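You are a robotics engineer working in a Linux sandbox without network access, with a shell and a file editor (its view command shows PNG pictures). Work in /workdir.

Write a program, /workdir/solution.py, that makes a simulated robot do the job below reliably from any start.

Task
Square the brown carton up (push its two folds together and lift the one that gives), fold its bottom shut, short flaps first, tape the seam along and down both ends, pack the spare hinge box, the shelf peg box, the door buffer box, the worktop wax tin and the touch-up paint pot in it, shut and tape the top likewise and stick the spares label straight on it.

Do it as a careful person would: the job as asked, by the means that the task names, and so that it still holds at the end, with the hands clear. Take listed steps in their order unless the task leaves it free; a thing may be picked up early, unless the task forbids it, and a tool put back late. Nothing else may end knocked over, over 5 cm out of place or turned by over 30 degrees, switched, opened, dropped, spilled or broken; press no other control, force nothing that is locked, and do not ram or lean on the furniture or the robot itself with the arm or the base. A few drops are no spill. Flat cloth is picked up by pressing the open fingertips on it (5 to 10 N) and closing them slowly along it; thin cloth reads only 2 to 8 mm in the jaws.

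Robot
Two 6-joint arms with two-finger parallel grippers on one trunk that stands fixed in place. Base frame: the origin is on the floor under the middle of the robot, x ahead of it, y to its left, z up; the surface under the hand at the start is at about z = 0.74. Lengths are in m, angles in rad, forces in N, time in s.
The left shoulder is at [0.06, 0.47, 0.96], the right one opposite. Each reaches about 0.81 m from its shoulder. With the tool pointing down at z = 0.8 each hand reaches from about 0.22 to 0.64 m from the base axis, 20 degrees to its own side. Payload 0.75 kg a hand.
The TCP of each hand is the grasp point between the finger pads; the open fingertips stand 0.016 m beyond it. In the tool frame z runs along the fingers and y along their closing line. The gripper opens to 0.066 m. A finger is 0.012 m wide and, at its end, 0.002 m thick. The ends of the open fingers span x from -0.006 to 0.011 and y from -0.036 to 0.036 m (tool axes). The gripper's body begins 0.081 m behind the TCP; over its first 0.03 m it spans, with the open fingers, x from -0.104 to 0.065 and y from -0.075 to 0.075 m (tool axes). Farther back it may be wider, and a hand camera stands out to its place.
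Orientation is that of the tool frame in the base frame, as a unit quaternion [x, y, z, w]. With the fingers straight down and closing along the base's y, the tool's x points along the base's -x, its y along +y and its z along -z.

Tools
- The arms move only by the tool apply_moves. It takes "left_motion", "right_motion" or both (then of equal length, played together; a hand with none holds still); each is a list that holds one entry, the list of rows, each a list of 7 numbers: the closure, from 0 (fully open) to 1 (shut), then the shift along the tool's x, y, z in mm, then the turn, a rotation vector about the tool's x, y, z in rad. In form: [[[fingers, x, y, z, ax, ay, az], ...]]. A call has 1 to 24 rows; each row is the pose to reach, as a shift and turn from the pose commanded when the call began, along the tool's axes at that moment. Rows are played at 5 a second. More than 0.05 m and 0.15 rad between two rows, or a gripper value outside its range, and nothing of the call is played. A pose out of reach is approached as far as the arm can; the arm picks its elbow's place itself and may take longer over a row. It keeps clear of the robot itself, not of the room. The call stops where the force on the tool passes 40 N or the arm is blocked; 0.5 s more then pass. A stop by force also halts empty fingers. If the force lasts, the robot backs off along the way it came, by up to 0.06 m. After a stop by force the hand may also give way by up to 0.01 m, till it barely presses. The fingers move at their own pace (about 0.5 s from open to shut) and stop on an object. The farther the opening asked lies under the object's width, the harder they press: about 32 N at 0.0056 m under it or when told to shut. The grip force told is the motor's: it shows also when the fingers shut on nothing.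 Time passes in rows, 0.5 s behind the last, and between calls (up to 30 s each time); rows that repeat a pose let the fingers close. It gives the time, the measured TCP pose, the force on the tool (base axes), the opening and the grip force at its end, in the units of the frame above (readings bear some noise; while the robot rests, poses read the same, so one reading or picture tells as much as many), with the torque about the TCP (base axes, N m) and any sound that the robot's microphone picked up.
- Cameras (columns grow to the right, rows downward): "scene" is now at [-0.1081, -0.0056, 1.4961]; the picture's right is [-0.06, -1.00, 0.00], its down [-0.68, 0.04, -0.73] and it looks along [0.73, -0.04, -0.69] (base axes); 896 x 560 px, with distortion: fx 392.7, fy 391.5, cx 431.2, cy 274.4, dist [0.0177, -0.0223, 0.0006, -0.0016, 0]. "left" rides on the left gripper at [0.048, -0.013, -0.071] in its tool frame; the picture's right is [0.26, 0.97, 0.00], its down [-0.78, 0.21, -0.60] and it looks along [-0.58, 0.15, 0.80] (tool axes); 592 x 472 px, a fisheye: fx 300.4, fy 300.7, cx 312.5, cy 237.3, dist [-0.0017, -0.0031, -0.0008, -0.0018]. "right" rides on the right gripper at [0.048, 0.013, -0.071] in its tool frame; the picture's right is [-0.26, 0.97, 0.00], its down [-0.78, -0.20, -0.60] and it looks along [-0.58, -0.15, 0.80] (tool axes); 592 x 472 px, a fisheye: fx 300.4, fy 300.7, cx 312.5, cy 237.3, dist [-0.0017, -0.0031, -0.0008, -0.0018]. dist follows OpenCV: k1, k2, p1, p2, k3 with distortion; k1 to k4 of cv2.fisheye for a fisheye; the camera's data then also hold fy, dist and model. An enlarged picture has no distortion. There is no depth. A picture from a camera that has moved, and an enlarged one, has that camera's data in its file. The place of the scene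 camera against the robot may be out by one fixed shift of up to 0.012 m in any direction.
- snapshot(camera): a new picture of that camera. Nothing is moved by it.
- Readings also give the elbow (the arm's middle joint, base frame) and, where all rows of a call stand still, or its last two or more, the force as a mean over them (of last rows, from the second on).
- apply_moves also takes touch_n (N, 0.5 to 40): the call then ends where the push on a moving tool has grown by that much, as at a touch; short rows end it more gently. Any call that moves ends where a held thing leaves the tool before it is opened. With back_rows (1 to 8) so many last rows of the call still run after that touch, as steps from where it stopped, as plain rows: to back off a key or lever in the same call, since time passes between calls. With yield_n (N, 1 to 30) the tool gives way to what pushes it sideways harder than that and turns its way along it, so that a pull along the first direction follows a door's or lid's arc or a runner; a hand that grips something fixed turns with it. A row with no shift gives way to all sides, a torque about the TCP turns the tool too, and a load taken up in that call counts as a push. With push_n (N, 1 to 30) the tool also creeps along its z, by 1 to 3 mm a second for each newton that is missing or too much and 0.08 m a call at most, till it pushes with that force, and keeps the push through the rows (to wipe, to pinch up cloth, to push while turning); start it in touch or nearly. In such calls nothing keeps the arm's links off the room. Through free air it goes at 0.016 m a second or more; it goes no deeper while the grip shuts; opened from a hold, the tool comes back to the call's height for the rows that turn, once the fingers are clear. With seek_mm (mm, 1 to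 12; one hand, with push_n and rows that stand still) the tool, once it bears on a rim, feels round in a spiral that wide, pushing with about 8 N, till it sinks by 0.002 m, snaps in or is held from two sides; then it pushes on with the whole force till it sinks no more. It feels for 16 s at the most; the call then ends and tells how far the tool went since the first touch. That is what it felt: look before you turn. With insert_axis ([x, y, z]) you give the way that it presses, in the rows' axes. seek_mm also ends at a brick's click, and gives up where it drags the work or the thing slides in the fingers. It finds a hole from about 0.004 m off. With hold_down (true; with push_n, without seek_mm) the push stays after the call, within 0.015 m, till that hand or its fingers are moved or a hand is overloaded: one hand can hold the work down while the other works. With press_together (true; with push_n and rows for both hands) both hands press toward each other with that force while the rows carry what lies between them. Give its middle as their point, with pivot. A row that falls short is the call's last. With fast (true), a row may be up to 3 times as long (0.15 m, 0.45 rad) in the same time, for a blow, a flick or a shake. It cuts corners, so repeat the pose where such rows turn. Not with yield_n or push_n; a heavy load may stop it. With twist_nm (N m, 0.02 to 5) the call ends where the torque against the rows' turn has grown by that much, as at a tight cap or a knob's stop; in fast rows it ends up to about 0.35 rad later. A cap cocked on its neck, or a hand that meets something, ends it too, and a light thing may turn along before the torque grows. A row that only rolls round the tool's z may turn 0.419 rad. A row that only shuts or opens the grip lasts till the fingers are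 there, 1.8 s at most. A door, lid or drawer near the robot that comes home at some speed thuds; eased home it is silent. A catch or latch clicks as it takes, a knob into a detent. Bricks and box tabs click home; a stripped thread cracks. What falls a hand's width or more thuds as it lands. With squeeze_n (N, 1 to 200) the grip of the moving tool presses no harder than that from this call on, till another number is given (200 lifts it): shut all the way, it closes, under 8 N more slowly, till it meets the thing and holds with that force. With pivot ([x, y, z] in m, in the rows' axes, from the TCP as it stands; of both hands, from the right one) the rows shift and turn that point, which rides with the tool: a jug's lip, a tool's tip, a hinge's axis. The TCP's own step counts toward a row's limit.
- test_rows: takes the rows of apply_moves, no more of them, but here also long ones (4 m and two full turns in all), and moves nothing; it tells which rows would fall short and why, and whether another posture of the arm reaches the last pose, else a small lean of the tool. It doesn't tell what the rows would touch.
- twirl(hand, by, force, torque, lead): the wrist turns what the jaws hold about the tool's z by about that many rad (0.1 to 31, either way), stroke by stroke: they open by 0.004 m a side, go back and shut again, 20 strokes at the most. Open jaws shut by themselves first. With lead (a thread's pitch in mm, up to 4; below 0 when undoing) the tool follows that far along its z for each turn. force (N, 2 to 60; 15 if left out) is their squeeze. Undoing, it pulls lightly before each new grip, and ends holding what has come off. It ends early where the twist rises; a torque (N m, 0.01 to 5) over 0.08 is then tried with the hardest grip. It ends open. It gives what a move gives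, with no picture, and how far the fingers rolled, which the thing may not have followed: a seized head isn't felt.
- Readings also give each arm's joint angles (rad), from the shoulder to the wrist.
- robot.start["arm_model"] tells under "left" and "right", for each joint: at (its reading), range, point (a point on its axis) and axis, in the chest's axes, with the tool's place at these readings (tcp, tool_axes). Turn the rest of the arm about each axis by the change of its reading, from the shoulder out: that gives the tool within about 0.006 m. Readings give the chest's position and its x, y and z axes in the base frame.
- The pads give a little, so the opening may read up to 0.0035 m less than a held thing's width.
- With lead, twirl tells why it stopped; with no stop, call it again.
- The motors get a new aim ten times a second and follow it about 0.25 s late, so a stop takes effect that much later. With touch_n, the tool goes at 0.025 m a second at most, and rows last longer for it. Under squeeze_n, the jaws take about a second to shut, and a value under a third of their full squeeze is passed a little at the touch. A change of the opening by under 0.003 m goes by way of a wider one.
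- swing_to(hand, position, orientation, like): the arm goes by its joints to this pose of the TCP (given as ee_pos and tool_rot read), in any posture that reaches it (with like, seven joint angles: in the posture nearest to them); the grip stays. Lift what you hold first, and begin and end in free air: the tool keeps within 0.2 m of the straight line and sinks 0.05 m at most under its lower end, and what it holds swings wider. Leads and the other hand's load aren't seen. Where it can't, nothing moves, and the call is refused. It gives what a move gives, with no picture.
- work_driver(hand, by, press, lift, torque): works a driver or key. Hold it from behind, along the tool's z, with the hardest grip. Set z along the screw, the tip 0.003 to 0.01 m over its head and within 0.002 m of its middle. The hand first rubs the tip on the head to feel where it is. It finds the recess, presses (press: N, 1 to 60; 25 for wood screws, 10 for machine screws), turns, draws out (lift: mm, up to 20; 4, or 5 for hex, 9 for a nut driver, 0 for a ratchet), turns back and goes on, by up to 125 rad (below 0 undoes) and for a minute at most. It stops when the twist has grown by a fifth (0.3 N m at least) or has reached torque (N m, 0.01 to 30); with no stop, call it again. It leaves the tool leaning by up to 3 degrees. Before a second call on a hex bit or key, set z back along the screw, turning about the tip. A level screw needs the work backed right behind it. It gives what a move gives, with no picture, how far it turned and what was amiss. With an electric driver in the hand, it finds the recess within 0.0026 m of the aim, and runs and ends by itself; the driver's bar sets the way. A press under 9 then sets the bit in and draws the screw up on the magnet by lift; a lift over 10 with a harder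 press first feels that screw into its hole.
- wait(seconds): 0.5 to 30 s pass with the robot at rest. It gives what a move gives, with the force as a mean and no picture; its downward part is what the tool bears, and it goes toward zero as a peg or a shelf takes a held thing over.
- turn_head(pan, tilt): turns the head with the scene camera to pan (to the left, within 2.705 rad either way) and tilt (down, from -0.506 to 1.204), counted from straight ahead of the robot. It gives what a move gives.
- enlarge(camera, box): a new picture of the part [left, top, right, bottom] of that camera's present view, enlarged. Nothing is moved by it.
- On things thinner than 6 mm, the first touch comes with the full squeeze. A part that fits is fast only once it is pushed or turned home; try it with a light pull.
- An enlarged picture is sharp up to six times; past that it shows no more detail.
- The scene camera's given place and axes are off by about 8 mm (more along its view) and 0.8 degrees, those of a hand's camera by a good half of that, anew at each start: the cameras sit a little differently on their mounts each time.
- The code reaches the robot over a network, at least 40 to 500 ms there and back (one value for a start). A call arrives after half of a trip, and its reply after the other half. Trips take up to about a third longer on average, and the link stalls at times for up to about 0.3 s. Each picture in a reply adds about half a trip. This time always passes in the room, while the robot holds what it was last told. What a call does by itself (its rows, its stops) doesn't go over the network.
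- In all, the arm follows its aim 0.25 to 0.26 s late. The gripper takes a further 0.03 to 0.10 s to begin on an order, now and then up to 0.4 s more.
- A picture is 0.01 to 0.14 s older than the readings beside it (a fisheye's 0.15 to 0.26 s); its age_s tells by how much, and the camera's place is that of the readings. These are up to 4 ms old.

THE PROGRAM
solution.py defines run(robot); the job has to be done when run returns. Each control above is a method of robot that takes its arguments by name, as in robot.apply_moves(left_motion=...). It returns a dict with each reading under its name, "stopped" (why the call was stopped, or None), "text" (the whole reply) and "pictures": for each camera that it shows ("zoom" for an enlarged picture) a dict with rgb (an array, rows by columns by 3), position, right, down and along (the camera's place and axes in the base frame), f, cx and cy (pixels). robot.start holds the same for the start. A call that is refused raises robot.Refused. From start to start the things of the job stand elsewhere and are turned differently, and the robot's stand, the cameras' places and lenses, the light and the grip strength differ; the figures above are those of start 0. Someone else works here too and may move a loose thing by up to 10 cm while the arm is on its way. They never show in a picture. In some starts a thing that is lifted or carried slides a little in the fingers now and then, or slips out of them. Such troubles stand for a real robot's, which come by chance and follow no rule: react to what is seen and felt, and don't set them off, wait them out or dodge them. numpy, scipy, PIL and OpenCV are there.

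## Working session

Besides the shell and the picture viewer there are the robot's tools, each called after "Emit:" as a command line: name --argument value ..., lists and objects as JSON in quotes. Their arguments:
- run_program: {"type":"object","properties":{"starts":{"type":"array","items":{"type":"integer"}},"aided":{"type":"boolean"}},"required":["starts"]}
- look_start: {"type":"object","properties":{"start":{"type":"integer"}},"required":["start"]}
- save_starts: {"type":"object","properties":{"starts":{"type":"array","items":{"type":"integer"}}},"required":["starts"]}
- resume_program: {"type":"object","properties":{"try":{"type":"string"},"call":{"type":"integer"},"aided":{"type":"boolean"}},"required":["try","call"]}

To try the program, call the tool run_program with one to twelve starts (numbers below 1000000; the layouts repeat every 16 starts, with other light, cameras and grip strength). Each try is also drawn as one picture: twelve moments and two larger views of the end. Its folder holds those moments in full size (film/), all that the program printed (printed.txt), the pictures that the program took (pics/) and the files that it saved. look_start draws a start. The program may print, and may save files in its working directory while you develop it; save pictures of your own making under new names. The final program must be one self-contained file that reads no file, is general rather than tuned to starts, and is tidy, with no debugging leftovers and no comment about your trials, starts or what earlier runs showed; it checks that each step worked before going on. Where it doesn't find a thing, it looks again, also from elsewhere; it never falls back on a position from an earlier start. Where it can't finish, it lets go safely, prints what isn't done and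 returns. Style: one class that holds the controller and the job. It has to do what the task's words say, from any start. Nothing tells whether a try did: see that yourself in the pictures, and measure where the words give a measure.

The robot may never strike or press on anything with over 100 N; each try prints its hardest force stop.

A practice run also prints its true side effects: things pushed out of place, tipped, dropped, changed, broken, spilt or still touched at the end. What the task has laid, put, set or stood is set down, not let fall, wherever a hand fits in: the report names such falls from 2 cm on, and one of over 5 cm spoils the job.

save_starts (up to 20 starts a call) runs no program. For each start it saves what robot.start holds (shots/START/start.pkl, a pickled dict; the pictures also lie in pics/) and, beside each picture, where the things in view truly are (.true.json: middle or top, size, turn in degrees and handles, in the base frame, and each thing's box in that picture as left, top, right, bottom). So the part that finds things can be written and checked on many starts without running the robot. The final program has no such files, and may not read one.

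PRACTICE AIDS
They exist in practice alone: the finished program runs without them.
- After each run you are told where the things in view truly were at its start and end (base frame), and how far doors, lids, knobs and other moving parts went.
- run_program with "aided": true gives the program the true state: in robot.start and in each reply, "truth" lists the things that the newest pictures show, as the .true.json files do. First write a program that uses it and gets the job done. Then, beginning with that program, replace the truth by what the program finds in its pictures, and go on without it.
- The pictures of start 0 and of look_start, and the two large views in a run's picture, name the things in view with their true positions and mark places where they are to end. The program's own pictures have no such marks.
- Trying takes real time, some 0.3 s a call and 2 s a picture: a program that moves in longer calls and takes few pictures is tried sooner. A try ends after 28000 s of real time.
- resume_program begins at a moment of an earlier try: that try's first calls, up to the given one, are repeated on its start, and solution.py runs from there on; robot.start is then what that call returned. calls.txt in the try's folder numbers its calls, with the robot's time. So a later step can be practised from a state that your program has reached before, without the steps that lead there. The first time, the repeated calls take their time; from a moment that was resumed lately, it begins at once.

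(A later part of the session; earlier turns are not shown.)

```bash
cd /workdir; cat src/75_tape.py
```

```text
    # ---- the tape ----

    def gun_pose(self, roller, pitch, ahead):
        """The tool pose that brings the held gun's roller to a point, its nose pitched down by so many degrees."""
        u, v = dipped(ahead, pitch), dipped(ahead, pitch - 90)
        return along(pose(roller, np.column_stack([u, v, np.cross(u, v)])), -ROLLER) @ self.held["right"].grip

    def note_grip(self, grip):
        self.held["right"].grip = grip
        self.load["right"] = (4.5, np.c_[put(inverse(grip), GUN_BALLS[:, :3]), GUN_BALLS[:, 3]])
        self.nose["right"] = put(inverse(grip), ROLLER)

    def grasp_gun(self, path, way_back):
        """Shut the jaws on the gun's handle at the second pose of a path."""
        self.closure["right"] = 0.0
        self.travel("right", path)
        if self.gun[2, 2] > 0:
            self.check_place("tape gun", "bluish", put(self.gun, drum(0.072, 0) + ROLL + 0.024 * Z), 0.14)
        self.go("right", path[1], step=0.01)
        self.grip(1, "right")
        if not 0.012 < self.gap("right") < 0.03:
            self.grip(0, "right")
            raise Trouble("the tape gun is not in the jaws")
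        for name in GUN_PARTS:
            del self.things[name]
        self.held["right"] = SimpleNamespace(name="tape gun", way_back=way_back, opening=0)

    def hoisting_paths(self, G, roll):
        """The choices for taking a gun that lies at G by its tail, and hoisting it over its nose till it hangs."""
        ahead, tail = heading(yaw_of(G)), np.maximum(put(G, GUN_TAIL), [0, -1, TABLE + 0.025])
        rises = [0.07 * Z] + [0.255 * (ahead - dipped(ahead, t)) for t in range(0, 76, 15)]
        return [[tool(tail + rise, dipped(ahead, dip), roll * G[:3, 1]) for rise in rises + [rises[-1] + 0.04 * Z]]
                for dip in (75, 60, 90, 45, 105, 120)]

    def fetch_gun(self):
        """Bring a fallen gun home; it swings in the jaws, and so can be laid on its plate whichever side it lay on."""
        for _ in range(3):
            self.find_gun()
            if steps(self.gun, self.gun_home, 0.04, 0.35) == 1:
                return
            for roll in (1, -1):
                with suppress(NoRoom if roll == 1 else ()):
                    up, down = (self.choose("right", self.hoisting_paths(G, roll), 0, (*GUN_PARTS, "left"), near=0.008)
                                for G in (self.gun, self.gun_home))
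                    break
            self.grasp_gun(up, down[:0:-1])
            self.go("right", up[2:], step=0.015)
            self.note_grip(tool(GUN_TAIL, X, roll * Y))
            self.set_down("right", down[:0:-1])
            self.park("right")
        raise Trouble("the tape gun does not lie in its place")

    def way_to_gun(self):
        """The way down to the gun's handle, and that for laying it back."""
        grips = {dip: tool(GUN_GRIP, dipped(X, dip), Y) for dip in (36, 41, 31, 46, 51, 56, 63, 70)}
        paths = [[shift(self.gun @ grip, 0.07 * Z), self.gun @ grip, shift(self.gun_home @ grip, 0.004 * (dip - 16) * Z),
                  self.gun_home @ grip] for dip, grip in grips.items()]
        return self.choose("right", paths, 0, (*GUN_PARTS, "left"), near=0.008)

    def take_gun(self):
        """Lift the tape gun by its handle, and see how it hangs; it sinks in the jaws till its tail bears on the hand."""
        self.find_gun()
        try:
            path = self.way_to_gun()
        except NoRoom:
            self.fetch_gun()
            path = self.way_to_gun()
        self.grasp_gun(path[:2], path[2:])
        self.note_grip(tool(GUN_GRIP, dipped(X, 31), Y))
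        self.by("right", 0.16 * Z, step=0.02)
        self.see_gun()

    def gun_seat(self):
        """Where the middle of the gun's grip is on the tool."""
        return along(inverse(self.held["right"].grip), GUN_GRIP)

    def fit_gun(self, spread):
        """A view of the held gun, how far off its seat the edges of its side plate and its roll show it, and the fit."""
        arcs = [drum(diameter, 0)[2:17] + ROLL - 0.025 * Z for diameter in (0.106, 0.072)]
        lines = dashes([edge for line in (GUN_PLATE, *arcs) for edge in zip(line, line[1:])]) - GUN_GRIP
        seat = self.at("right") @ self.gun_seat()
        view = self.look(put(seat, [0.13, 0, 0]), 0.19)
        view.hidden[:] = False
        return view, *fit_edges(view, lambda rows: np.array([put(seat @ nudge(row), lines) for row in rows]), np.zeros(6), spread)

    def see_gun(self):
        """Find how the gun sits in the jaws, from views of it in a few poses."""
        seat, plate, sights = self.gun_seat(), GUN_PLATE - GUN_GRIP, []
        for yaw in (45, 15, 65, 30):
            with suppress(NoRoom):
                self.travel("right", self.choose("right", [[self.gun_pose(np.array([0.5, y, z]), 55, heading(rad(yaw)))]
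                                                           for y, z in product((-0.15, -0.25, -0.35), (0.98, 1.03))]))
                (view, off, fit), T = self.fit_gun([0.008, 0.006, 0.008, 0.05, 0.25, 0.06]), self.at("right")
                if fit > 0.3:
                    sights.append((view, T, project(view, put(T @ seat @ nudge(off), plate)), plate))
            if len(sights) > 1:
                S, misfit = fit_outline(sights, [seat], np.array([0.003, 0.001, 0.003, 0.02, 0.08, 0.02]))
                if misfit < 0.003:
                    return self.note_grip(inverse(along(S, -GUN_GRIP)))
        raise Trouble("the tape gun is not to be seen in the hand")

    def follow_gun(self):
        """Take note of how far the gun has swung sideways in the jaws."""
        _, off, fit = self.fit_gun([0.004, 0.002, 0.001, 0.1, 0.25, 0.15])
        if fit > 0.3 and abs(off[4]) > 0.02:
            self.note_grip(inverse(along(self.gun_seat() @ nudge(off * [0, 0, 0, 0, 0.8, 0]), -GUN_GRIP)))

    def return_gun(self):
        try:
            self.set_down("right", self.held["right"].way_back)
        except Trouble as trouble:
            print(f"Fetching the tape gun, because {trouble}.")
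            self.withdraw()
            with suppress(Trouble):
                self.attempt(self.fetch_gun)
        else:
            self.gun = self.gun_home
            self.note_gun()

    def tape_path(self, marks):
        top, yaw = flat(self.top(), self.carton.row[2]), self.carton.row[2]
        return [self.gun_pose(put(top, np.divide(place, 1000)), pitch, heading(yaw + rad(skew))) for *place, pitch, skew, _, _ in marks]

    def last_marks(self):
        """The marks on to the near wall and down it, skewed no more than the hand needs to pass its shoulder."""
        for skew in (0, 4, 8, 12):
            marks = [(*place, pitch, skew * (pitch < 40), ahead, up) for *place, pitch, _, ahead, up in TAPE_OFF]
            _, track = follow("right", [self.aim["right"]] + self.tape_path(marks), self.q["right"])
            if self.clearances("right", track, None, (*self.things, "left")).min() > 0.012:
                break
        return marks

    def roll_tape(self, marks, effort=1.0):
        """Lead the roller along marks, and tell what was heard meanwhile."""
        self.heard, f = "", self.frame()[1]
        self.go("right", self.tape_path(marks), [effort * (ahead * f + up * Z) for *_, ahead, up in marks], step=0.006, turn=0.04)
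        return self.heard

    def start_tape(self):
        """Press the roller on the far wall till the roll is heard to give, and go up over the edge; tells if the tape held."""
        self.roll_tape(TAPE_OVER[1:])
        for effort, higher in ((1, 0), (1.25, 4), (1.5, 8)):
            self.follow_gun()
            marks = [(x, z + higher, *rest) for x, z, *rest in TAPE_IN]
            if "rip" in self.roll_tape(TAPE_OVER[1:] + marks, effort):
                heard = self.roll_tape(TAPE_UP, effort)
                self.follow_gun()
                return "rip" in heard + self.roll_tape(TAPE_ON) and "snap" not in heard + self.heard
            self.roll_tape(marks[:1] + TAPE_OVER[1:])
        raise Trouble("the tape does not catch")

    def hold_aside(self):
        """The left hand leaves the seam, and holds the carton beside it."""
        (_, f, n), T = self.frame(), self.aim["left"]
        aside = shift(T, 0.06 * n + 0.05 * f)
        self.go("left", [shift(T, 0.03 * Z + 0.03 * n), shift(aside, 0.03 * Z), shift(aside, 0.005 * Z)], step=0.012)
        self.go("left", aside, push=-24 * Z, step=0.004)

    def is_taped(self):
        """Whether tape shows all along the seam and down the near wall."""
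        view, f = self.find_folded_carton(), self.frame()[1]
        seam = sample(coloured(view, "tape"), project(view, self.top() + np.linspace(0.114, -0.114, 20)[:, None] * f))
        leg = self.top() - (LENGTH + BOARD) * f - np.linspace(0.014, 0.038, 9)[:, None] * Z
        return seam.mean() > 0.9 and sample(coloured(view, "shaded tape"), project(view, leg)).mean() > 0.8

    def tape_seam(self):
        """Tape up the far wall, along the seam and down the near wall, while the left hand holds the flaps."""
        self.insist(self.take_gun, partial(self.withdraw, "right"))
        self.see_carton(0.008, 3, 2)
        self.travel("right", self.tape_path(TAPE_OVER + TAPE_IN + TAPE_UP + TAPE_ON + TAPE_OFF))
        self.go("left", self.aim["left"], push=-22 * Z)
        held = self.start_tape()
        self.hold_aside()
        self.roll_tape(self.last_marks())
        self.by("left", 0.04 * Z + 0.03 * self.frame()[2], step=0.012)
        self.return_gun()
        if not (self.is_taped() and held):
            raise Trouble("the tape does not run along the seam and down both ends")
```

```bash
cd /workdir; cat src/80_pack.py src/90_job.py
```

```text
    # ---- packing ----

    def berth(self, name, offset=(1, 1, 1)):
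        """Where a good is to stand, lying across the carton."""
        floor = flat([*self.carton.row[:2], TABLE + 2 * BOARD + GOODS[name][1][2] / 2], self.carton.row[2])
        return floor @ flat(BERTHS[name] * offset, np.pi / 2)

    def packing_paths(self, name, grip):
        """The ways down into the carton to a good's berth, with the good either way round."""
        berth = shift(self.berth(name), -self.drift * self.frame()[1])
        way = [shift(self.berth(name, (0.7, 0.7, 0)), 0.2 * Z), shift(berth, 0.045 * Z), berth]
        turn = np.pi / 2 - np.arctan2(grip[1, 1], grip[0, 1])
        return [[T @ flat([0, 0, 0], turn + half) @ grip for T in way] for half in (0, np.pi)]

    def packing_grips(self, name):
        """The grips with which the right hand can bring a good to its berth."""
        good = self.goods[name]
        choices = [self.grips(good, 0.016, [(lean, 0)]) for lean in (0, 12, -12, 22, -22, 30)]
        scores = [max(self.rate("right", path, 1 - good.size[1] / JAW, ("carton", *HANDS), 0.012)
                      for path in self.packing_paths(name, grips[0])) for grips in choices]
        if max(scores) <= 0:
            raise NoRoom(f"no way into the carton for the {name}")
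        return [grip for grips, score in zip(choices, scores) if score > 0.8 * max(scores) for grip in grips]

    def pack(self, name):
        if not self.is_packed(name):
            self.put_in(name)
            if not self.is_packed(name):
                raise Trouble(f"the {name} is not in the carton")
        self.packed.append(name)
        self.note_carton()

    def put_in(self, name):
        """Put a good in the carton; the left hand first brings it within reach of the right if need be."""
        self.right_good(name)
        grips = self.packing_grips(name)
        try:
            self.way_to("right", name, grips)
        except NoRoom:
            self.hand_over(name, grips)
        grip = self.pick("right", name, grips)
        self.see_carton(0.008, 3)
        load = self.load.pop("right")
        path = self.choose("right", self.packing_paths(name, grip), 1 - self.goods[name].size[1] / JAW, ("carton",), near=0.012)
        self.load["right"] = load
        self.goods[name].T = path[-1] @ inverse(grip)
        self.held["right"].opening = 1 - (self.goods[name].size[1] + 0.01) / JAW
        self.travel("right", path)
        self.see_carton(0.006, 2)
        self.set_down("right", path)

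    def is_packed(self, name):
        """Whether a good shows inside the carton; the far edge of its top tells how to aim better for the next."""
        view, (colour, size, _) = self.find_carton(), GOODS[name]
        middle, scale = self.berth(name)[:3, 3], pixels_per_metre(view, self.top())
        for pixels in blobs(coloured(view, colour) & outline(view, self.lid(), 0), 0.005 * scale, (0.015 * scale) ** 2):
            top = sight(view, pixels, middle[2] + size[2] / 2) - middle
            ahead = np.percentile(top @ self.frame()[1], 99.5) - size[1] / 2
            self.drift += 0.6 * ahead * (abs(ahead) < 0.014)
            return True
        return False

    def hand_over(self, name, grips):
        """The left hand stands a good where the right can take it by one of some grips."""
        good, goals = self.goods[name], []
        for spot, yaw in product(self.free_spots(name, np.arange(0.29, 0.44, 0.02), (0.04, 0.02, 0.06, 0)), rad(np.arange(0, 180, 30))):
            paths = [[shift(T, 0.045 * Z), T] for T in (flat(spot, yaw) @ grip for grip in grips[::1 + 2 * good.round])]
            if len(goals) < 12 and any(self.rate("right", path, 0, (name, *HANDS), 0.012) > 0.7 for path in paths):
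                goals += [flat(spot, yaw), flat(spot, yaw + np.pi)]
        self.shift_good("left", name, goals)
        self.park("left")
        self.find_good(name)

    # ---- the label ----

    def take_label(self):
        """Peel the label off its feeder by the end that stands out; gives the way its jaws face and their slant to it."""
        self.find_label()
        d, front = self.label[:3, 0], put(self.label, -LABEL[0] / 2 * X)
        paths = [[tip(front + x * d + z * Z, dipped(heading(yaw_of(self.label) + rad(slant)), dip), roll * Z)
                  for x, z in ((-0.03, 0.012), (0.015, 0), (-0.09, 0.036), (-0.09, 0.14))]
                 for slant, dip, roll in product((-12, -24, -36, 0), (20, 25, 30), (1, -1))]
        path = self.choose("left", paths, 0.55, ("label feeder",), near=0.01)
        self.closure["left"] = 0.55
        self.travel("left", path)
        self.check_place("label", "white", put(self.label, block(LABEL)), 0.16)
        self.go("left", path[1], step=0.006)
        self.grip(1, "left")
        self.go("left", path[2], step=0.006)
        self.go("left", path[3], step=0.015)
        return np.sign(path[0][2, 1]), np.arctan2(path[0][1, 2], path[0][0, 2]) - yaw_of(self.label)

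    def on_label(self, x, z=0.0):
        """A point over the middle line of the label's place beside the tape, x from its near end."""
        _, f, n = self.frame()
        return self.top() + 0.043 * n + (x - LABEL[0] / 2) * f + z * Z

    def bring_label(self, roll, slant):
        """Hold the label over its place; gives the way down."""
        self.see_carton(0.008, 3)
        path = [tip(self.on_label(x, z), dipped(heading(self.carton.row[2] + slant), dip), roll * Z)
                for x, z, dip in ((0.024, 0.12, 30), (0.024, 0.07, 30), (0.018, 0.045, 28), (0.015, 0.025, 25), (0.015, 0.01, 22))]
        self.travel("left", path)
        self.see_carton(0.006, 2)
        return path

    def lay_label(self):
        """Lay the label along the carton; the right hand pins it there before the left lets go."""
        hold = self.take_label()
        self.load["left"] = (0, np.array([[0, 0, 0.05, 0.04], [0, 0, 0.09, 0.04]]))
        path, f = self.insist(partial(self.bring_label, *hold), self.find_carton), self.frame()[1]
        del self.load["left"]
        self.go("left", path[1:], step=0.006)
        self.dab(self.on_label(0.09), False)
        self.grip(0.8, "left")
        self.go("left", [shift(path[-1], 0.004 * Z - 0.04 * f), shift(path[-1], 0.05 * Z - 0.07 * f)], step=0.006)
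        self.by("right", 0.03 * Z, step=0.01)
        self.park("left")

    def label_skew(self):
        """By how much the label on the carton's top is turned against its edges; None if it is not there."""
        view = self.find_carton()
        scale, yaw = pixels_per_metre(view, self.top()), self.carton.row[2]
        for pixels in blobs(coloured(view, "white") & outline(view, self.lid(), 0.01), 0.005 * scale, (0.045 * scale) ** 2):
            start = flat(sight(view, pixels.mean(axis=0), self.top()[2]), yaw)
            T, _ = fit_outline([(view, np.eye(4), pixels, block(LABEL))], [start], LEVEL_DOUBT)
            return abs(wrap(yaw_of(T) - yaw, np.pi / 2))

    def dab(self, point, lift):
        _, f, n = self.frame()
        touches = [resting(tip(point, dipped(way, dip), roll * n), point[2], 0.04)
                   for way, dip, roll in product((f, -f), (90, 80, 70), (1, -1))]
        path = self.choose("right", [[shift(T, 0.04 * Z), T] for T in touches], 0.4, ("carton", *FLAPS), near=0.01)
        self.closure["right"] = 0.4
        self.travel("right", path)
        self.go("right", [shift(path[1], 0.008 * Z), path[1]] + [path[0]] * lift, step=0.006, push=[0 * Z, -6 * Z] + [0 * Z] * lift)

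    # ---- the job ----

    def release(self, hand):
        """Put back what a hand still holds, and draw it back."""
        self.settle(hand)
        for _ in range(3):
            if hand in self.held and self.gap(hand) > 0.01:
                with suppress(Trouble):
                    self.by(hand, 0.03 * Z, step=0.012)
                with suppress(Trouble):
                    self.set_down(hand, self.held[hand].way_back)
        self.held.pop(hand, None)
        self.load.pop(hand, None)
        self.nose[hand] = TIP * Z
        with suppress(Trouble):
            self.grip(min(self.closure[hand], 0.6), hand)
        with suppress(Trouble):
            if np.linalg.norm(self.at(hand)[:3, 3] - PARKS[hand]) > 0.03:
                self.back_off(hand)

    def withdraw(self, *hands):
        for hand in hands or HANDS[::-1]:
            self.release(hand)
        self.park(*hands)

    def insist(self, step, remedy, tries=3):
        """Do a part of a step; after trouble, apply a remedy and try again."""
        for _ in range(tries - 1):
            try:
                return step()
            except Trouble as trouble:
                print(f"Once more, because {trouble}.")
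                remedy()
        return step()

    def attempt(self, step, *arguments, tries=4):
        """Do a step; after trouble, draw back, look at everything anew and try again."""
        self.cramped = False
        for count in range(tries):
            try:
                if count:
                    self.survey()
                return step(*arguments)
            except Trouble as trouble:
                print(f"Drawing back, because {trouble}.")
                with suppress(Trouble):
                    self.withdraw()
                if count == tries - 1 or self.cramped and isinstance(trouble, NoRoom):
                    raise
                self.cramped = isinstance(trouble, NoRoom)

    def get_ready(self):
        """Learn the errors of the arms and the camera, find everything and make room."""
        self.face_table()
        self.insist(partial(self.calibrate, 12, False), self.withdraw)
        self.insist(self.survey, self.withdraw)
        self.attempt(self.refine_calibration)
        self.clear_table()
        self.attempt(self.refine_calibration)

    def open_carton(self):
        if self.carton.height is None:
            if self.carton.row[3] == FLAT:
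                self.lay_ready()
            if self.carton.row[3] < rad(32):
                self.push_folds()
            self.stand_up()
        self.square()

    def shut_and_tape(self):
        self.slide(WORK, WORK_YAW, 0.025)
        self.square()
        self.shut_short_flaps()
        self.slide(*((WORK, WORK_YAW) if self.carton.height == INVERTED else (WORK + 0.015 * Y, WORK_YAW + rad(5))))
        self.shut_long_flaps()
        self.tape_seam()

    def stand_upright(self):
        self.slide((max(0.4, self.edge + 0.11), -0.195), rad(10))
        if self.carton.height == INVERTED:
            self.turn_over()
        self.spread_long_flaps()

    def label_carton(self):
        self.slide((0.42, -0.13), 0)
        if self.label_skew() is None:
            self.lay_label()
        for x in (0.06, 0.035, 0.01, 0.104):
            self.dab(self.on_label(x), True)
        skew = self.label_skew()
        if skew is None or skew > rad(8):
            raise Trouble("the label does not lie straight on the carton")

    def work(self):
        """Do the whole job, or tell what is left of it."""
        plan = [("squaring the carton up", self.open_carton), ("shutting and taping its bottom", self.shut_and_tape),
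                ("standing it upright", self.stand_upright), *[(f"packing the {name}", self.pack, name) for name in GOODS],
                ("shutting and taping its top", self.shut_and_tape), ("sticking the label on", self.label_carton)]
        try:
            self.get_ready()
            while plan:
                self.attempt(*plan[0][1:])
                del plan[0]
            print("The carton is packed, taped and labelled.")
        except Trouble as trouble:
            with suppress(Trouble):
                self.withdraw()
            print(f"Stopped because {trouble}. Not done: {', '.join(step[0] for step in plan)}.")


def run(robot):
    Packer(robot).work()
```

```bash
cd /workdir; cat src/30_motion.py src/50_goods.py
```

```text
class Packer:
    """The controller and the job."""

    def __init__(self, robot):
        self.robot, self.now = robot, robot.start
        self.rng = np.random.default_rng(0)
        self.aim, self.q, self.lead, self.sent, self.closure, self.load = {}, {}, {}, {}, {}, {}
        self.push, self.nose = {}, {hand: TIP * Z for hand in HANDS}
        self.offset, self.camera_error = {hand: np.zeros(6) for hand in HANDS}, np.zeros(6)
        self.scene = self.table_tones = self.gun = self.gun_home = self.label = None
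        self.carton = SimpleNamespace(row=np.array([0.42, -0.2, rad(-85), FLAT]), height=None, upper=np.zeros(4), lower=np.zeros(4))
        self.sightings, self.touches, self.edge, self.left_edge = [], [], 0.24, 0.35
        self.goods, self.held, self.packed, self.heard, self.drift = {}, {}, [], "", 0.0
        self.doubted, self.cramped = np.zeros(3), False
        self.things = {"trunk": (pose([-0.07, 0, 0.4]), np.array([0.257, 0.68, 0.435])),
                       "neck": (pose([-0.1, 0, 1.2]), np.array([0.08, 0.08, 0.4]))}
        for hand in HANDS:
            self.closure[hand] = 0.0
            self.settle(hand)
            self.sent[hand] = forward(hand, self.q[hand] - sag(hand, self.q[hand]))

    # ---- readings ----

    def call(self, name, **arguments):
        try:
            reply = getattr(self.robot, name)(**arguments)
        except self.robot.Refused as refusal:
            raise NoRoom(f"the robot refuses: {refusal}") from None
        if "left_ee_pos" in reply:
            self.now = reply
        self.heard += " ".join(re.findall(r"heard:.*", reply["text"]))
        return reply

    def at(self, hand):
        return forward(hand, self.joints(hand))

    def joints(self, hand):
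        return self.offset[hand] + MIRROR[hand] * np.delete(self.now[hand + "_joint angles"], 2)

    def gap(self, hand):
        return self.now[hand + "_finger_gap"]

    def lag(self, hand):
        return self.at(hand)[:3, 3] - self.aim[hand][:3, 3]

    def settle(self, hand):
        """Take the measured pose for the aim."""
        self.aim[hand], self.q[hand] = self.at(hand), self.joints(hand)
        self.lead[hand], self.push[hand] = np.zeros(6), np.zeros(3)

    def resync(self, hand):
        """In free air the tool should stand at its aim; what it lacks is put down to the record of the command."""
        self.q[hand] = self.joints(hand)
        self.sent[hand] = self.command(hand, self.q[hand], np.zeros(3))

    def true_up(self, hand):
        for _ in range(2):
            if steps(self.at(hand), self.aim[hand], 0.004, 0.04) > 1:
                aim = self.aim[hand]
                self.resync(hand)
                self.go(hand, aim, step=0.02, turn=0.08)

    # ---- moves ----

    def command(self, hand, q, force):
        """What to send for a posture, aiming off for friction, weight and the force to be given."""
        self.lead[hand] = np.clip(self.lead[hand] + 4 * (q - self.q[hand]), -FRICTION, FRICTION)
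        self.q[hand], self.aim[hand], self.push[hand] = q, forward(hand, q), force
        torque = levers(hand, q, put(self.aim[hand], self.nose[hand])) @ force
        if hand in self.load:
            weight, balls = self.load[hand]
            torque += weight * levers(hand, q, put(self.aim[hand], balls[0, :3]))[:, 2]
        return forward(hand, q - self.offset[hand] + self.lead[hand] - sag(hand, q) + GIVE * torque)

    def play(self, tracks, **options):
        """Send each hand through its postures and forces, one a row."""
        poses = {hand: [self.sent[hand]] for hand in tracks}
        for row in zip(*tracks.values()):
            goals = {hand: self.command(hand, *entry) for hand, entry in zip(tracks, row)}
            n = max(steps(poses[hand][-1], T, 0.048, 0.145) for hand, T in goals.items())
            for hand, T in goals.items():
                poses[hand] += [between(poses[hand][-1], T, i / n) for i in range(1, n + 1)]
        done, lacking = 0, np.zeros(2)
        while done < len(poses[hand]) - 1:
            for hand, sent in poses.items():
                rows = inverse(sent[done]) @ np.array(sent[done + 1:done + 25])
                options[hand + "_motion"] = [np.c_[np.full(len(rows), self.closure[hand]), 1000 * rows[:, :3, 3],
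                                                   Rotation.from_matrix(rows[:, :3, :3]).as_rotvec()].tolist()]
            reply = self.call("apply_moves", **options)
            short = np.array(re.findall(r"row (\d+):[^:]*short by ([0-9.]+) m and ([0-9.]+) rad", reply["text"]), float).reshape(-1, 3)
            done += int(short[:, 0].min(initial=len(rows)))
            lacking += short[:, 1:].sum(axis=0)
            self.sent.update({hand: sent[done] for hand, sent in poses.items()})
            self.check_move(reply, tracks, (lacking > [0.02, 0.12]).any())

    def check_move(self, reply, hands, short=False):
        """A stop leaves both hands commanded to where they are; after a mere slip the idle one takes up its hold again."""
        why = reply["stopped"] or short and "out of reach"
        if not why:
            return
        for hand in HANDS if reply["stopped"] else hands:
            self.sent[hand] = pose(reply[hand + "_ee_pos"], Rotation.from_quat(reply[hand + "_tool_rot"]).as_matrix())
        for hand in hands:
            self.settle(hand)
        if "left the tool" not in why:
            raise Trouble("a move fell short: " + why)
        for hand in set(HANDS) - set(hands):
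            self.play({hand: [(self.q[hand], self.push[hand])]})
        raise Slip("something has slipped out of the jaws")

    def swing(self, hand, rows):
        """Go to the last of some postures joint by joint, as is best where the wrist is nearly straight."""
        before, (q, force) = self.q[hand], rows[-1]
        T = self.command(hand, q, force)
        try:
            reply = self.call("swing_to", hand=hand, position=T[:3, 3].tolist(), like=np.insert(MIRROR[hand] * q, 2, 0).tolist(),
                              orientation=Rotation.from_matrix(T[:3, :3]).as_quat().tolist())
        except NoRoom:
            self.q[hand] = before
            return self.play({hand: rows})
        self.sent[hand] = T
        self.check_move(reply, [hand])

    def move(self, paths, step=0.03, turn=0.1, rest=0, push=None, **options):
        """Straight moves through the poses given for each hand, the hands in step.

        push gives, for a hand, the force that it is to bear on the work with: one for all poses or one for each.
        """
        paths = {h: [p] if isinstance(p, np.ndarray) else list(p) for h, p in paths.items()}
        forces = {h: np.broadcast_to((push or {}).get(h, 0.0), (len(p), 3)) for h, p in paths.items()}
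        tracks, last = {h: [(self.q[h], self.push[h])] for h in paths}, dict(self.aim)
        for k, leg in enumerate(zip(*paths.values())):
            n = max(max(steps(last[h], T, step, turn), int(np.linalg.norm(forces[h][k] - tracks[h][-1][1]) / 3))
                    for h, T in zip(paths, leg))
            for hand, T in zip(paths, leg):
                before = tracks[hand][-1][1]
                for t in np.arange(1, n + 1) / n:
                    q = nearest_posture(hand, between(last[hand], T, t), tracks[hand][-1][0])
                    if q is None or (q < Q_MIN).any() or (q > Q_MAX).any():
                        raise Trouble(f"the {hand} hand cannot reach {T[:3, 3].round(2)}")
                    tracks[hand].append((q, before + t * (forces[hand][k] - before)))
                last[hand] = T
        self.play({h: t[1:] + t[-1:] * rest for h, t in tracks.items()}, **options)

    def go(self, hand, path, push=0.0, **options):
        self.move({hand: path}, push={hand: push}, **options)

    def by(self, hand, offset, **options):
        self.go(hand, shift(self.aim[hand], offset), **options)

    def grip(self, closure, *hands, **options):
        self.closure.update({hand: float(closure) for hand in hands})
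        self.play({hand: [(self.q[hand], self.push[hand])] * 3 for hand in hands}, **options)

    def regrip(self, hand, gap, T, push=0.0):
        """Change the opening on the way to a pose; card that slides out of the jaws meanwhile is no mishap."""
        self.closure[hand] = 1 - gap / JAW
        for _ in range(3):
            with suppress(Slip):
                return self.go(hand, T, push, step=0.003, rest=2)

    def bear(self, hand, force, reach=0.02):
        """Push with a force on what the fingers meet within reach of their aim."""
        way, gone, more = unit(force), 0.0, 0.0
        for _ in range(6):
            self.by(hand, more * way, push=force, step=0.004)
            more = self.lag(hand) @ way
            gone += more
            if abs(more) < 0.002:
                return
            if abs(gone) > reach:
                break
        raise Trouble(f"the {hand} hand does not meet the carton where it should")

    def balls(self, hand, closure=None):
        balls = hand_balls(self.closure[hand] if closure is None else closure)
        return np.vstack([balls, self.load[hand][1]]) if hand in self.load else balls

    def clearances(self, hand, track, closure=None, without=()):
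        """For each posture, how far the arm and its load stay from each thing in the room."""
        points, radii = arm_balls(hand, np.atleast_2d(track), self.balls(hand, closure))
        gaps = [points[..., 2] - TABLE + 0.03 * ("table" in without) * (np.arange(len(radii)) < 8)]
        gaps += [box_distance(*box, points) for name, box in self.things.items() if name not in without]
        gaps.append(np.linalg.norm(points - SHOULDER[hand], axis=-1) - 0.064)
        other = HANDS[hand == "left"]
        if other not in without:
            others, their_radii = arm_balls(other, self.q[other][None], self.balls(other))
            gaps.append((np.linalg.norm(points[:, :, None] - others[0], axis=-1) - their_radii).min(axis=-1))
        return (np.array(gaps) - radii).min(axis=-1).T

    def route(self, hand, goal):
        """Corners of a free way to a posture: low and level with a load, else straight, else by growing a tree from each end."""
        start = self.q[hand]
        need = np.minimum(self.clearances(hand, [start, goal]).min(axis=0) - 0.002, 0.03)

        def free(a, b, least=-1.0):
            track = np.linspace(a, b, int(np.abs(b - a).max() / 0.03) + 2)
            blocked = (self.clearances(hand, track) < np.maximum(need, least)).any(axis=1)
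            return (True, b) if not blocked.any() else (False, track[max(blocked.argmax() - 2, 0)])

        ends = [(forward(hand, q), q) for q in (start, goal)]
        for z in max(T[2, 3] for T, _ in ends) + np.arange(0, 0.16 * (hand in self.held), 0.025):
            a, b = (nearest_posture(hand, shift(T, (z - T[2, 3]) * Z), q) for T, q in ends)
            reached = all(q is not None and leeway(q) > 0.02 for q in (a, b))
            if reached and free(a, b, 0.012)[0] and free(start, a)[0] and free(b, goal)[0]:
                return [start, a, b, goal]
        if free(start, goal)[0]:
            return [start, goal]
        low = np.maximum(np.minimum(start, goal) - 0.7, Q_MIN + 0.1)
        high = np.minimum(np.maximum(start, goal) + 0.7, Q_MAX - 0.1)
        low[2] = max(low[2], 0.5)
        trees = [[[start]], [[goal]]]
        for count in range(1500):
            target, tips = self.rng.uniform(low, high), {}
            for side in (count % 2, 1 - count % 2):
                branch = min(trees[side], key=lambda way: np.linalg.norm(way[-1] - target))
                joined, target = free(branch[-1], target)
                tips[side] = branch + [target]
                trees[side].append(tips[side])
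            if joined:
                way = tips[0] + tips[1][::-1]
                way = np.vstack([np.linspace(a, b, 4, endpoint=False) for a, b in zip(way, way[1:])] + [goal])
                corners = [0]
                while corners[-1] < len(way) - 1:
                    i = corners[-1]
                    corners.append(next((j for j in range(len(way) - 1, i, -1) if free(way[i], way[j])[0]), i + 1))
                return way[corners]
        raise Trouble(f"no free way for the {hand} hand")

    def travel(self, hand, path):
        """Go round everything to the first pose of path, in a posture that can follow the rest."""
        path = [path] if isinstance(path, np.ndarray) else path
        tracks = [follow(hand, path, q) for q in postures(hand, path[0])]
        tracks = [t for t in tracks if t[0] > 0]
        if not tracks:
            raise Trouble(f"the {hand} hand cannot reach {path[0][:3, 3].round(2)}")
        for _ in range(5):
            goal = max(tracks, key=lambda t: min(t[0], 0.3) - 0.02 * np.abs(t[1][0] - self.q[hand]).sum())[1][0]
            if self.pass_through(hand, self.route(hand, goal)):
                return self.true_up(hand)
        raise Trouble(f"the {hand} wrist keeps turning the other way")

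    def pass_through(self, hand, corners):
        """Follow a route from posture to posture, and tell whether the wrist has kept to it."""
        track = []
        for leg, (a, b) in enumerate(zip(corners, corners[1:]), 1):
            n = int(np.abs(b - a).max() / 0.12) + 1
            while True:
                poses = [forward(hand, q) for q in np.linspace(a, b, n + 1)]
                if all(steps(A, B, 0.036, 0.115) == 1 for A, B in zip(poses, poses[1:])):
                    break
                n += 1 + n // 8
            track += [(leg * (abs(q[4]) < 0.24), q) for q in np.linspace(a, b, n + 1)[1:]]
        track[-2:] = [(0, q) for _, q in track[-2:]]
        for straight, part in groupby(track, lambda entry: entry[0]):
            rows = [(q, np.zeros(3)) for _, q in part]
            if straight:
                self.swing(hand, rows)
            else:
                self.play({hand: rows})
            if np.abs(self.joints(hand) - self.q[hand]).max() > 0.5:
                self.resync(hand)
                return False
        return True

    def rate(self, hand, path, closure, without, near):
        """How well an arm can follow a path: up to 1, and below 0 if it cannot."""
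        room, track = best_track(hand, path)
        if room < 0.02:
            return -1.0
        gap = self.clearances(hand, track, closure, ("table", *without)).min()
        return min(room / 0.3, 1) / 3 + min(gap / near, 1) * 2 / 3 if gap > 0 else max(gap * 10, -0.9)

    def choose(self, hand, paths, closure=None, without=(), near=0.02):
        """Of many paths, listed from the most wanted on, the best that the arm can follow."""
        best, most = None, 0.0
        for i, path in enumerate(paths):
            cost = 0.1 * i / len(paths)
            if most > 1 - cost:
                break
            score = self.rate(hand, path, closure, without, near) - cost
            if score > most:
                best, most = path, score
        if best is None:
            raise NoRoom(f"the {hand} hand has no room for its work")
        return best

    def back_off(self, hand):
        """Draw a hand back and up from whatever it touches."""
        self.settle(hand)
        for offset in (0.03 * Z - 0.04 * self.aim[hand][:3, 2], 0.04 * Z, -0.04 * self.aim[hand][:3, 2]):
            if follow(hand, [self.aim[hand], shift(self.aim[hand], offset)], self.q[hand])[0] > 0:
                return self.by(hand, offset, step=0.012)

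    # ---- the goods ----

    def grips(self, good, depth=0.022, leans=None):
        """Tool poses in the frame of a good that hold it across its short side, leaning ahead and aside."""
        leans = leans or [(lean, aside) for aside in (0, 14, -14) for lean in (0, 15, -15, 30, -30, 42, -42, 52, -52)]
        yaws = rad(np.arange(0, 360, 20)) if good.round else (0, np.pi)
        height = max(good.size[2] / 2 - depth, 0.007 - good.size[2] / 2)
        grips = []
        for (lean, aside), yaw in product(leans, yaws):
            end = height * Z + 0.007 * np.tan(rad(lean)) * heading(yaw)
            T = along(tip(end, dipped(heading(yaw), 90 - lean), heading(yaw + np.pi / 2)), [-0.003, 0, 0])
            grips.append(turned(T, heading(yaw), rad(aside), height * Z))
        return grips

    def way_to(self, hand, name, grips):
        """The way down to a good by the best of some grips, and the closure of the jaws for it."""
        good = self.goods[name]
        opening = max(0, 1 - (good.size[1] + 0.018) / JAW)
        paths = [[shift(T, 0.045 * Z), T] for T in (good.T @ grip for grip in grips)]
        return self.choose(hand, paths, opening, (name, *HANDS), near=0.012), opening

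    def pick(self, hand, name, grips):
        """Lift a good by the best of some grips; gives the grip."""
        good = self.goods[name]
        (above, T), opening = self.way_to(hand, name, grips)
        self.closure[hand] = opening
        self.travel(hand, [above, T])
        self.check_place(name, GOODS[name][0], put(good.T, good.corners), 0.1)
        for height in (good.size[2] / 2, 0):
            self.go(hand, shift(T, height * Z), step=0.008)
            if self.lag(hand)[2] > 0.011:
                raise Trouble(f"the fingers came down on the {name}")
        self.grip(1, hand)
        if abs(self.gap(hand) + 0.0015 - good.size[1]) > 0.006:
            self.grip(opening, hand)
            raise Trouble(f"the {name} is not in the jaws")
        grip = inverse(good.T) @ T
        del self.things[name]
        self.held[hand] = SimpleNamespace(name=name, way_back=[above, T], opening=opening)
        self.load[hand] = (0.8, np.array([[*inverse(grip)[:3, 3], np.linalg.norm(good.size[:2]) / 2]]))
        self.go(hand, above, step=0.015)
        return grip

    def set_down(self, hand, path):
        """Bring what a hand holds along a path to rest, let go, and go back the same way."""
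        self.travel(hand, path)
        if self.gap(hand) < 0.01:
            raise Slip(f"the {self.held[hand].name} has slipped out")
        self.go(hand, path[1:-1] + [shift(path[-1], 0.012 * Z)], step=0.015)
        self.go(hand, shift(path[-1], -0.002 * Z), step=0.004)
        del self.load[hand]
        self.nose[hand] = TIP * Z
        self.grip(self.held.pop(hand).opening, hand)
        self.go(hand, path[-2::-1], step=0.015)

    def free_spots(self, name, xs, ys):
        """Places on the table with room for a good and for fingers round it, the roomiest first."""
        spots = np.array([(x, y, TABLE + self.goods[name].size[2] / 2) for y in ys for x in xs if x > self.edge + 0.05])
        room = np.min([box_distance(*box, spots) for other, box in self.things.items() if other != name], axis=0)
        room = np.minimum(room, (self.left_edge - spots[:, 1]) / 2 + 0.028)
        order = np.argsort(-np.minimum(room, 0.085), kind="stable")
        return spots[order[room[order] > 0.05]][:12]

    def shift_good(self, hand, name, goals, depth=0.022):
        """Carry a good to one of some poses on the table; from under a tilted one the fingers draw out lengthwise."""
        good = self.goods[name]
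        grip = self.pick(hand, name, self.grips(good, depth))
        paths = [[shift(T @ grip, 0.045 * Z) if T[2, 2] > 0.99 else along(T @ grip, -0.05 * Z), T @ grip] for T in goals]
        balls = self.load.pop(hand)
        try:
            path = self.choose(hand, paths, self.held[hand].opening, near=0.012)
        finally:
            self.load[hand] = balls
        good.T = path[-1] @ inverse(grip)
        self.set_down(hand, path)
        self.things[name] = (good.T, good.size / 2)

    def right_good(self, name):
        """Find a good; one that has fallen on its side is first tilted till it tips on to its base."""
        for _ in range(3):
            good = self.find_good(name)
            if good.size[2] == GOODS[name][1][2]:
                return good
            lean, (x, y) = np.arctan2(*good.size[1:]) + rad(13), good.T[:2, 3]
            tilts = [nudge(np.array([0, 0, 0, side * lean, 0, 0])) for side in (1, -1)]
            rise = -put(tilts[0], good.corners)[:, 2].min() - good.size[2] / 2
            hand, ys = ("left", np.arange(0.1, 0.47, 0.02)) if y > 0 else ("right", np.arange(-0.3, 0.06, 0.02))
            spots = self.free_spots(name, np.arange(0.3, 0.52, 0.02), sorted(ys, key=lambda other: abs(other - y)))
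            self.shift_good(hand, name, [flat(spot + rise * Z, yaw) @ tilt for spot, yaw, tilt
                                         in product(spots[:5], rad(np.arange(0, 360, 30)), tilts)], 0.013)
            self.park(hand)
        raise Trouble(f"the {name} does not stay on its base")

    def free_good(self, name):
        """Draw a good away from its neighbours with a fingertip on its top."""
        good = self.find_good(name)
        middle, near = good.T[:3, 3], np.arange(-0.06, 0.061, 0.015)
        touches = [resting(tip(middle, dipped(heading(yaw), dip), roll * heading(yaw + np.pi / 2)), middle[2] + good.size[2] / 2, 0)
                   for dip, yaw, roll in product((75, 60, 45), rad([45, -45, 90, 0, -90]), (1, -1))]
        hand = "left" if middle[1] > 0.03 else "right"
        path = self.choose(hand, [[shift(T, 0.04 * Z), T, shift(T, spot - middle), shift(T, spot - middle + 0.04 * Z)]
                                  for spot in self.free_spots(name, middle[0] + near, middle[1] + near)[:4] for T in touches],
                           1, (name,), near=0.008)
        self.closure[hand] = 1.0
        self.travel(hand, path)
        self.go(hand, [path[1], *path[1:], path[3]], step=0.006, push=np.outer([0, -5, -5, 0, 0], Z))
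        self.park(hand)

    def clear_away(self, name):
        """Stand a good to the left of where the carton is worked on."""

        def places(xs, ys):
            return [flat(spot, yaw) for spot in self.free_spots(name, xs, ys) for yaw in rad(np.arange(0, 360, 45))]

        good = self.right_good(name)
        if good.T[1, 3] - good.size[0] / 2 > 0.1:
            return
        try:
            self.way_to("left", name, self.grips(good))
        except NoRoom:
            self.park("left")
            self.shift_good("right", name, places(np.arange(0.27, 0.44, 0.02), (0.04, 0.02, 0.06, 0, 0.08, -0.02)))
            self.park("right")
            self.find_good(name)
        self.shift_good("left", name, places(np.arange(0.28, 0.62, 0.02), np.arange(0.19, 0.47, 0.02)))

    def clear_table(self):
        """Clear all goods away, from the left on; one that is hemmed in waits for the others."""
        waiting = sorted((name for name in GOODS if name not in self.packed), key=lambda name: -self.goods[name].T[1, 3])
        for turn in range(4):
            for name in list(waiting):
                with suppress(NoRoom):
                    if turn > 1:
                        self.free_good(name)
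                    self.attempt(self.clear_away, name)
                    waiting.remove(name)
        self.park()
```

```bash
cd /workdir; cat src/00_head.py; cat runs/145_start89/printed.txt; ls runs/145_start89/pics | tail -30; tail -70 runs/145_start89/calls.txt | cut -c1-200
```

```text
"""Squares, shuts, tapes, packs and labels a folding carton with two arms."""
import re
from contextlib import suppress
from functools import partial
from itertools import groupby, product
from types import SimpleNamespace

import cv2
import numpy as np
from scipy import ndimage
from scipy.optimize import least_squares
from scipy.spatial.transform import Rotation

X, Y, Z = np.eye(3)
HANDS = ("left", "right")
rad = np.radians

# The arms: shoulders, links, joint ranges, and how far each joint trails its aim.
SHOULDER = {"left": np.array([0.06, 0.47, 0.96]), "right": np.array([0.06, -0.47, 0.96])}
UPPER, CRANK, FORE, HAND = np.hypot(0.3, 0.06), np.arctan2(0.06, 0.3), 0.3, 0.2
Q_MIN = np.array([-3.054, -1.815, 0.035, -3.054, -1.832, -3.054])
Q_MAX = np.array([3.054, 1.221, 3.106, 3.054, 2.199, 3.054])
MIRROR = {"left": np.array([-1, 1, 1, -1, 1, -1]), "right": np.ones(6)}
FRICTION = np.array([0.005, 0.0098, 0.0088, 0.0036, 0.0032, 0.006])
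GIVE = np.array([0.0095, 0.003, 0.0065, 0.012, 0.012, 0.04])
FARTHEST_LEAD = 0.057
FLANGE = np.array([[0.0, 0, 1], [0, 1, 0], [-1, 0, 0]])
TIP, JAW, TABLE = 0.016, 0.066, 0.74
FINGER = np.array([(x, y, 0.0155) for x in (-0.0012, 0.0084) for y in (0.0003, 0.0012)]
                  + [(x, y, -0.012) for x in (-0.0114, 0.0137) for y in (0.0028, 0.0135)])
WORK, WORK_YAW = np.array([0.41, -0.145, TABLE]), rad(47)
PAN, TILT = -0.22, 0.9
PARKS = {"left": [0.3, 0.5, 1.08], "right": [0.26, -0.66, 1.1]}

# The carton: half its inner length and width, and the hinges of its short and long flaps from its middle.
LENGTH, WIDTH, HINGE, FLAP, BOARD = 0.12, 0.085, (0.047, 0.0505), 0.085, 0.0037
FLAT, SPRUNG = rad(2), 52
INVERTED, UPRIGHT = TABLE + HINGE[1] + FLAP, TABLE + HINGE[1] + BOARD
FLAPS = ("far flap", "left flap", "near flap", "right flap")
FAR, LEFT, NEAR, RIGHT = range(4)

# Colours, by log(red / green), log(blue / green) and log(green), each less that of the table.
COLOURS = {
    "blue": lambda u, v, w: (u < -0.45) & (v > 0.55),
    "bluish": lambda u, v, w: (u < -0.4) & (v > 0.4),
    "yellow": lambda u, v, w: (u < 0.13) & (v < -0.45),
    "red": lambda u, v, w: (u > 0.55) & (v > -0.12),
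    "orange": lambda u, v, w: (u > 0.3) & (v < -0.4 * u) & (v > -1.75 * u),
    "green": lambda u, v, w: (u < -0.2) & (v < -0.65 * u) & (v < 0.25),
    "tape": lambda u, v, w: (v < -0.28) & (u > -0.2 * v) & (v < -1.6 * u),
    "shaded tape": lambda u, v, w: (u > 0.08) & (v < -0.15),
    "white": lambda u, v, w: (w > 0.1) & (v > 0.15) & (u > -0.33) & (u < 0),
    "dark": lambda u, v, w: (w < -0.5) & (v > 0.13) & (u < -0.03) & (u > -0.42),
}
COMPASS = np.array([np.cos(rad(np.arange(0, 360, 7.5))), np.sin(rad(np.arange(0, 360, 7.5)))])

# The goods: colour, size and whether they are round; then their places in the carton, out of the short flaps' way.
GOODS = {
    "spare hinge box": ("blue", np.array([0.078, 0.050, 0.034]), False),
    "shelf peg box": ("yellow", np.array([0.058, 0.040, 0.026]), False),
    "door buffer box": ("red", np.array([0.070, 0.036, 0.030]), False),
    "worktop wax tin": ("orange", np.array([0.052, 0.052, 0.027]), True),
    "touch-up paint pot": ("green", np.array([0.042, 0.042, 0.050]), True),
}
BERTHS = dict(zip(GOODS, np.array([(0, -35, -3), (0, 45, -3), (0, -35, 31), (0, -33, 61), (0, 45, 23)]) / 1000))
# The tape gun, x from handle to roller and z along the roll's axis: its parts, and balls that enclose it.
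HANDLE, ROLL, ROLLER = np.array([-0.088, -0.017, 0]), np.array([0.035, 0.0095, 0.001]), np.array([0.142, -0.0505, 0])
GUN_PARTS = {"tape gun": (ROLL, (0.052, 0.052, 0.028)), "gun's handle": (HANDLE, (0.064, 0.012, 0.016)),
             "gun's head": ((0.11, -0.035, 0), (0.045, 0.03, 0.028))}
GUN_PLATE = np.array([(x, y, -28) for x, y in ((140, -61.5), (95, -48.5), (-40.5, -33.5), (-40.5, 22), (65, 21.5), (147, -52.5))]) / 1000
GUN_GRIP, GUN_TAIL = np.array([-0.074, -0.017, -0.004]), np.array([-0.108, -0.017, 0])
GUN_BALLS = np.array([[0.02, 0, -0.004, 0.03], [0.036, 0.01, 0, 0.058], [0.142, -0.051, 0.012, 0.017],
                      [0.142, -0.051, -0.012, 0.017], [0.1, -0.03, 0, 0.03], [-0.14, -0.017, 0, 0.02]])
# The roller's way in mm from the middle of the carton's top, the gun's pitch and skew, and its push ahead and upward
# in N. The way runs inside the card because the gun gives in the jaws; the skew keeps its side plate off the far edge.
# Pressed on the near edge from above the roller would jam, so it meets that wall lower down and rolls back up.
TAPE_OVER = [(175, 0, 50, 55, -10, 0, 0), (162, 0, 25, 58, -10, 0, 0)]
TAPE_IN = [(162, 0, -44, 66, -11, 0, 0), (123, 0, -44, 67, -11, -6, 0), (123, 0, -31, 65.5, -9.5, -6, 2)]
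TAPE_UP = [(123, 0, -20, 64, -8, -6, 2), (124, 0, 5, 60, -3, -6, 2), (124, 0, 20, 56, 0, -3, 0), (114, 0, 22, 56, 0, 0, 0)]
TAPE_ON = [(114, 0, 22, 56, 0, 0, 0), (108, 0, 6, 56, 0, 0, -4), (80, 0, 4, 60, 0, 0, -8), (35, 0, 4, 62, 0, 0, -8)]
TAPE_OFF = [(-40, 1, 3, 54, 0, 0, -8), (-110, 3, 3, 45, 0, 0, -7), (-128, 4, 4, 35, 0, 0, -6), (-142, 5, 2, 30, 0, 0, 0),
            (-142, 5, -25, 28, 0, 0, 0), (-132, 5, -25, 25, 0, 1, 0), (-116, 5, -25, 24, 0, 5, 0), (-116, 5, -35, 24, 0, 5, 0),
            (-117, 5, 8, 24, 0, 5, 0), (-146, 5, 8, 31, 0, 0, 0), (-185, 5, 65, 54, 0, 0, 0)]
LABEL = np.array([0.114, 0.076, 0])
LEVEL_DOUBT = np.array([0.05, 0.05, 0, 0, 0, 1])

Drawing back, because the shelf peg box has moved.
Once more, because something has slipped out of the jaws.
Drawing back, because the tape does not catch.
Once more, because a move fell short: stopped in row 20 (right hand): the force on the tool passed its limit at 40 N (the readings are from after the stop); the commanded pose is now the measured one.
Once more, because something has slipped out of the jaws.
Drawing back, because the right hand has no room for its work.
Once more, because the right hand has no room for its work.
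Once more, because the right hand has no room for its work.
Drawing back, because the right hand has no room for its work.
Stopped because the right hand has no room for its work. Not done: shutting and taping its bottom, standing it upright, packing the spare hinge box, packing the shelf peg box, packing the door buffer box, packing the worktop wax tin, packing the touch-up paint pot, shutting and taping its top, sticking the label on.
591_zoom.json
591_zoom.png
592_zoom.json
592_zoom.png
593_zoom.json
593_zoom.png
594_zoom.json
594_zoom.png
604_zoom.json
604_zoom.png
613_zoom.json
613_zoom.png
619_zoom.json
619_zoom.png
624_zoom.json
624_zoom.png
630_zoom.json
630_zoom.png
631_zoom.json
631_zoom.png
632_zoom.json
632_zoom.png
634_zoom.json
634_zoom.png
635_zoom.json
635_zoom.png
637_zoom.json
637_zoom.png
638_zoom.json
638_zoom.png
519 993.6 s apply_moves
520 995.5 s apply_moves
521 998.1 s apply_moves
522 998.2 s enlarge
523 998.4 s enlarge
524 1000.0 s enlarge
525 1002.4 s apply_moves
526 1003.8 s apply_moves
527 1005.6 s apply_moves
528 1011.4 s apply_moves
529 1013.9 s apply_moves
530 1014.0 s enlarge
531 1014.2 s enlarge
532 1014.4 s enlarge
533 1014.6 s enlarge
534 1014.9 s enlarge
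535 1015.1 s enlarge
536 1015.3 s enlarge
537 1016.9 s enlarge
538 1017.1 s enlarge
539 1021.5 s apply_moves
540 1022.8 s swing_to
541 1024.4 s apply_moves
542 1025.2 s apply_moves
543 1026.0 s apply_moves
544 1031.4 s apply_moves
545 1032.2 s apply_moves
546 1033.0 s apply_moves
547 1033.1 s enlarge
548 1035.5 s apply_moves
549 1037.1 s apply_moves
550 1038.5 s apply_moves
551 1040.1 s apply_moves
552 1041.5 s swing_to
553 1045.9 s apply_moves
554 1051.3 s apply_moves
555 1052.1 s apply_moves
556 1052.2 s enlarge
557 1058.1 s apply_moves
558 1060.5 s apply_moves
559 1061.5 s apply_moves
560 1062.3 s apply_moves
561 1067.0 s apply_moves
562 1067.2 s enlarge
563 1072.4 s apply_moves
564 1074.2 s apply_moves
565 1075.8 s apply_moves
566 1077.1 s apply_moves
567 1077.2 s enlarge
568 1079.7 s apply_moves
569 1081.1 s apply_moves
570 1082.9 s apply_moves
571 1087.9 s apply_moves
572 1088.0 s enlarge
573 1088.8 s enlarge
574 1090.2 s enlarge
575 1093.0 s apply_moves
576 1093.1 s enlarge
577 1094.8 s enlarge
578 1097.5 s apply_moves
579 1097.7 s enlarge
580 1099.3 s enlarge
581 1102.1 s apply_moves
582 1103.5 s apply_moves
583 1105.3 s apply_moves
584 1110.7 s apply_moves
585 1113.1 s apply_moves
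586 1114.0 s apply_moves
587 1115.2 s apply_moves
588 1116.4 s apply_moves
```

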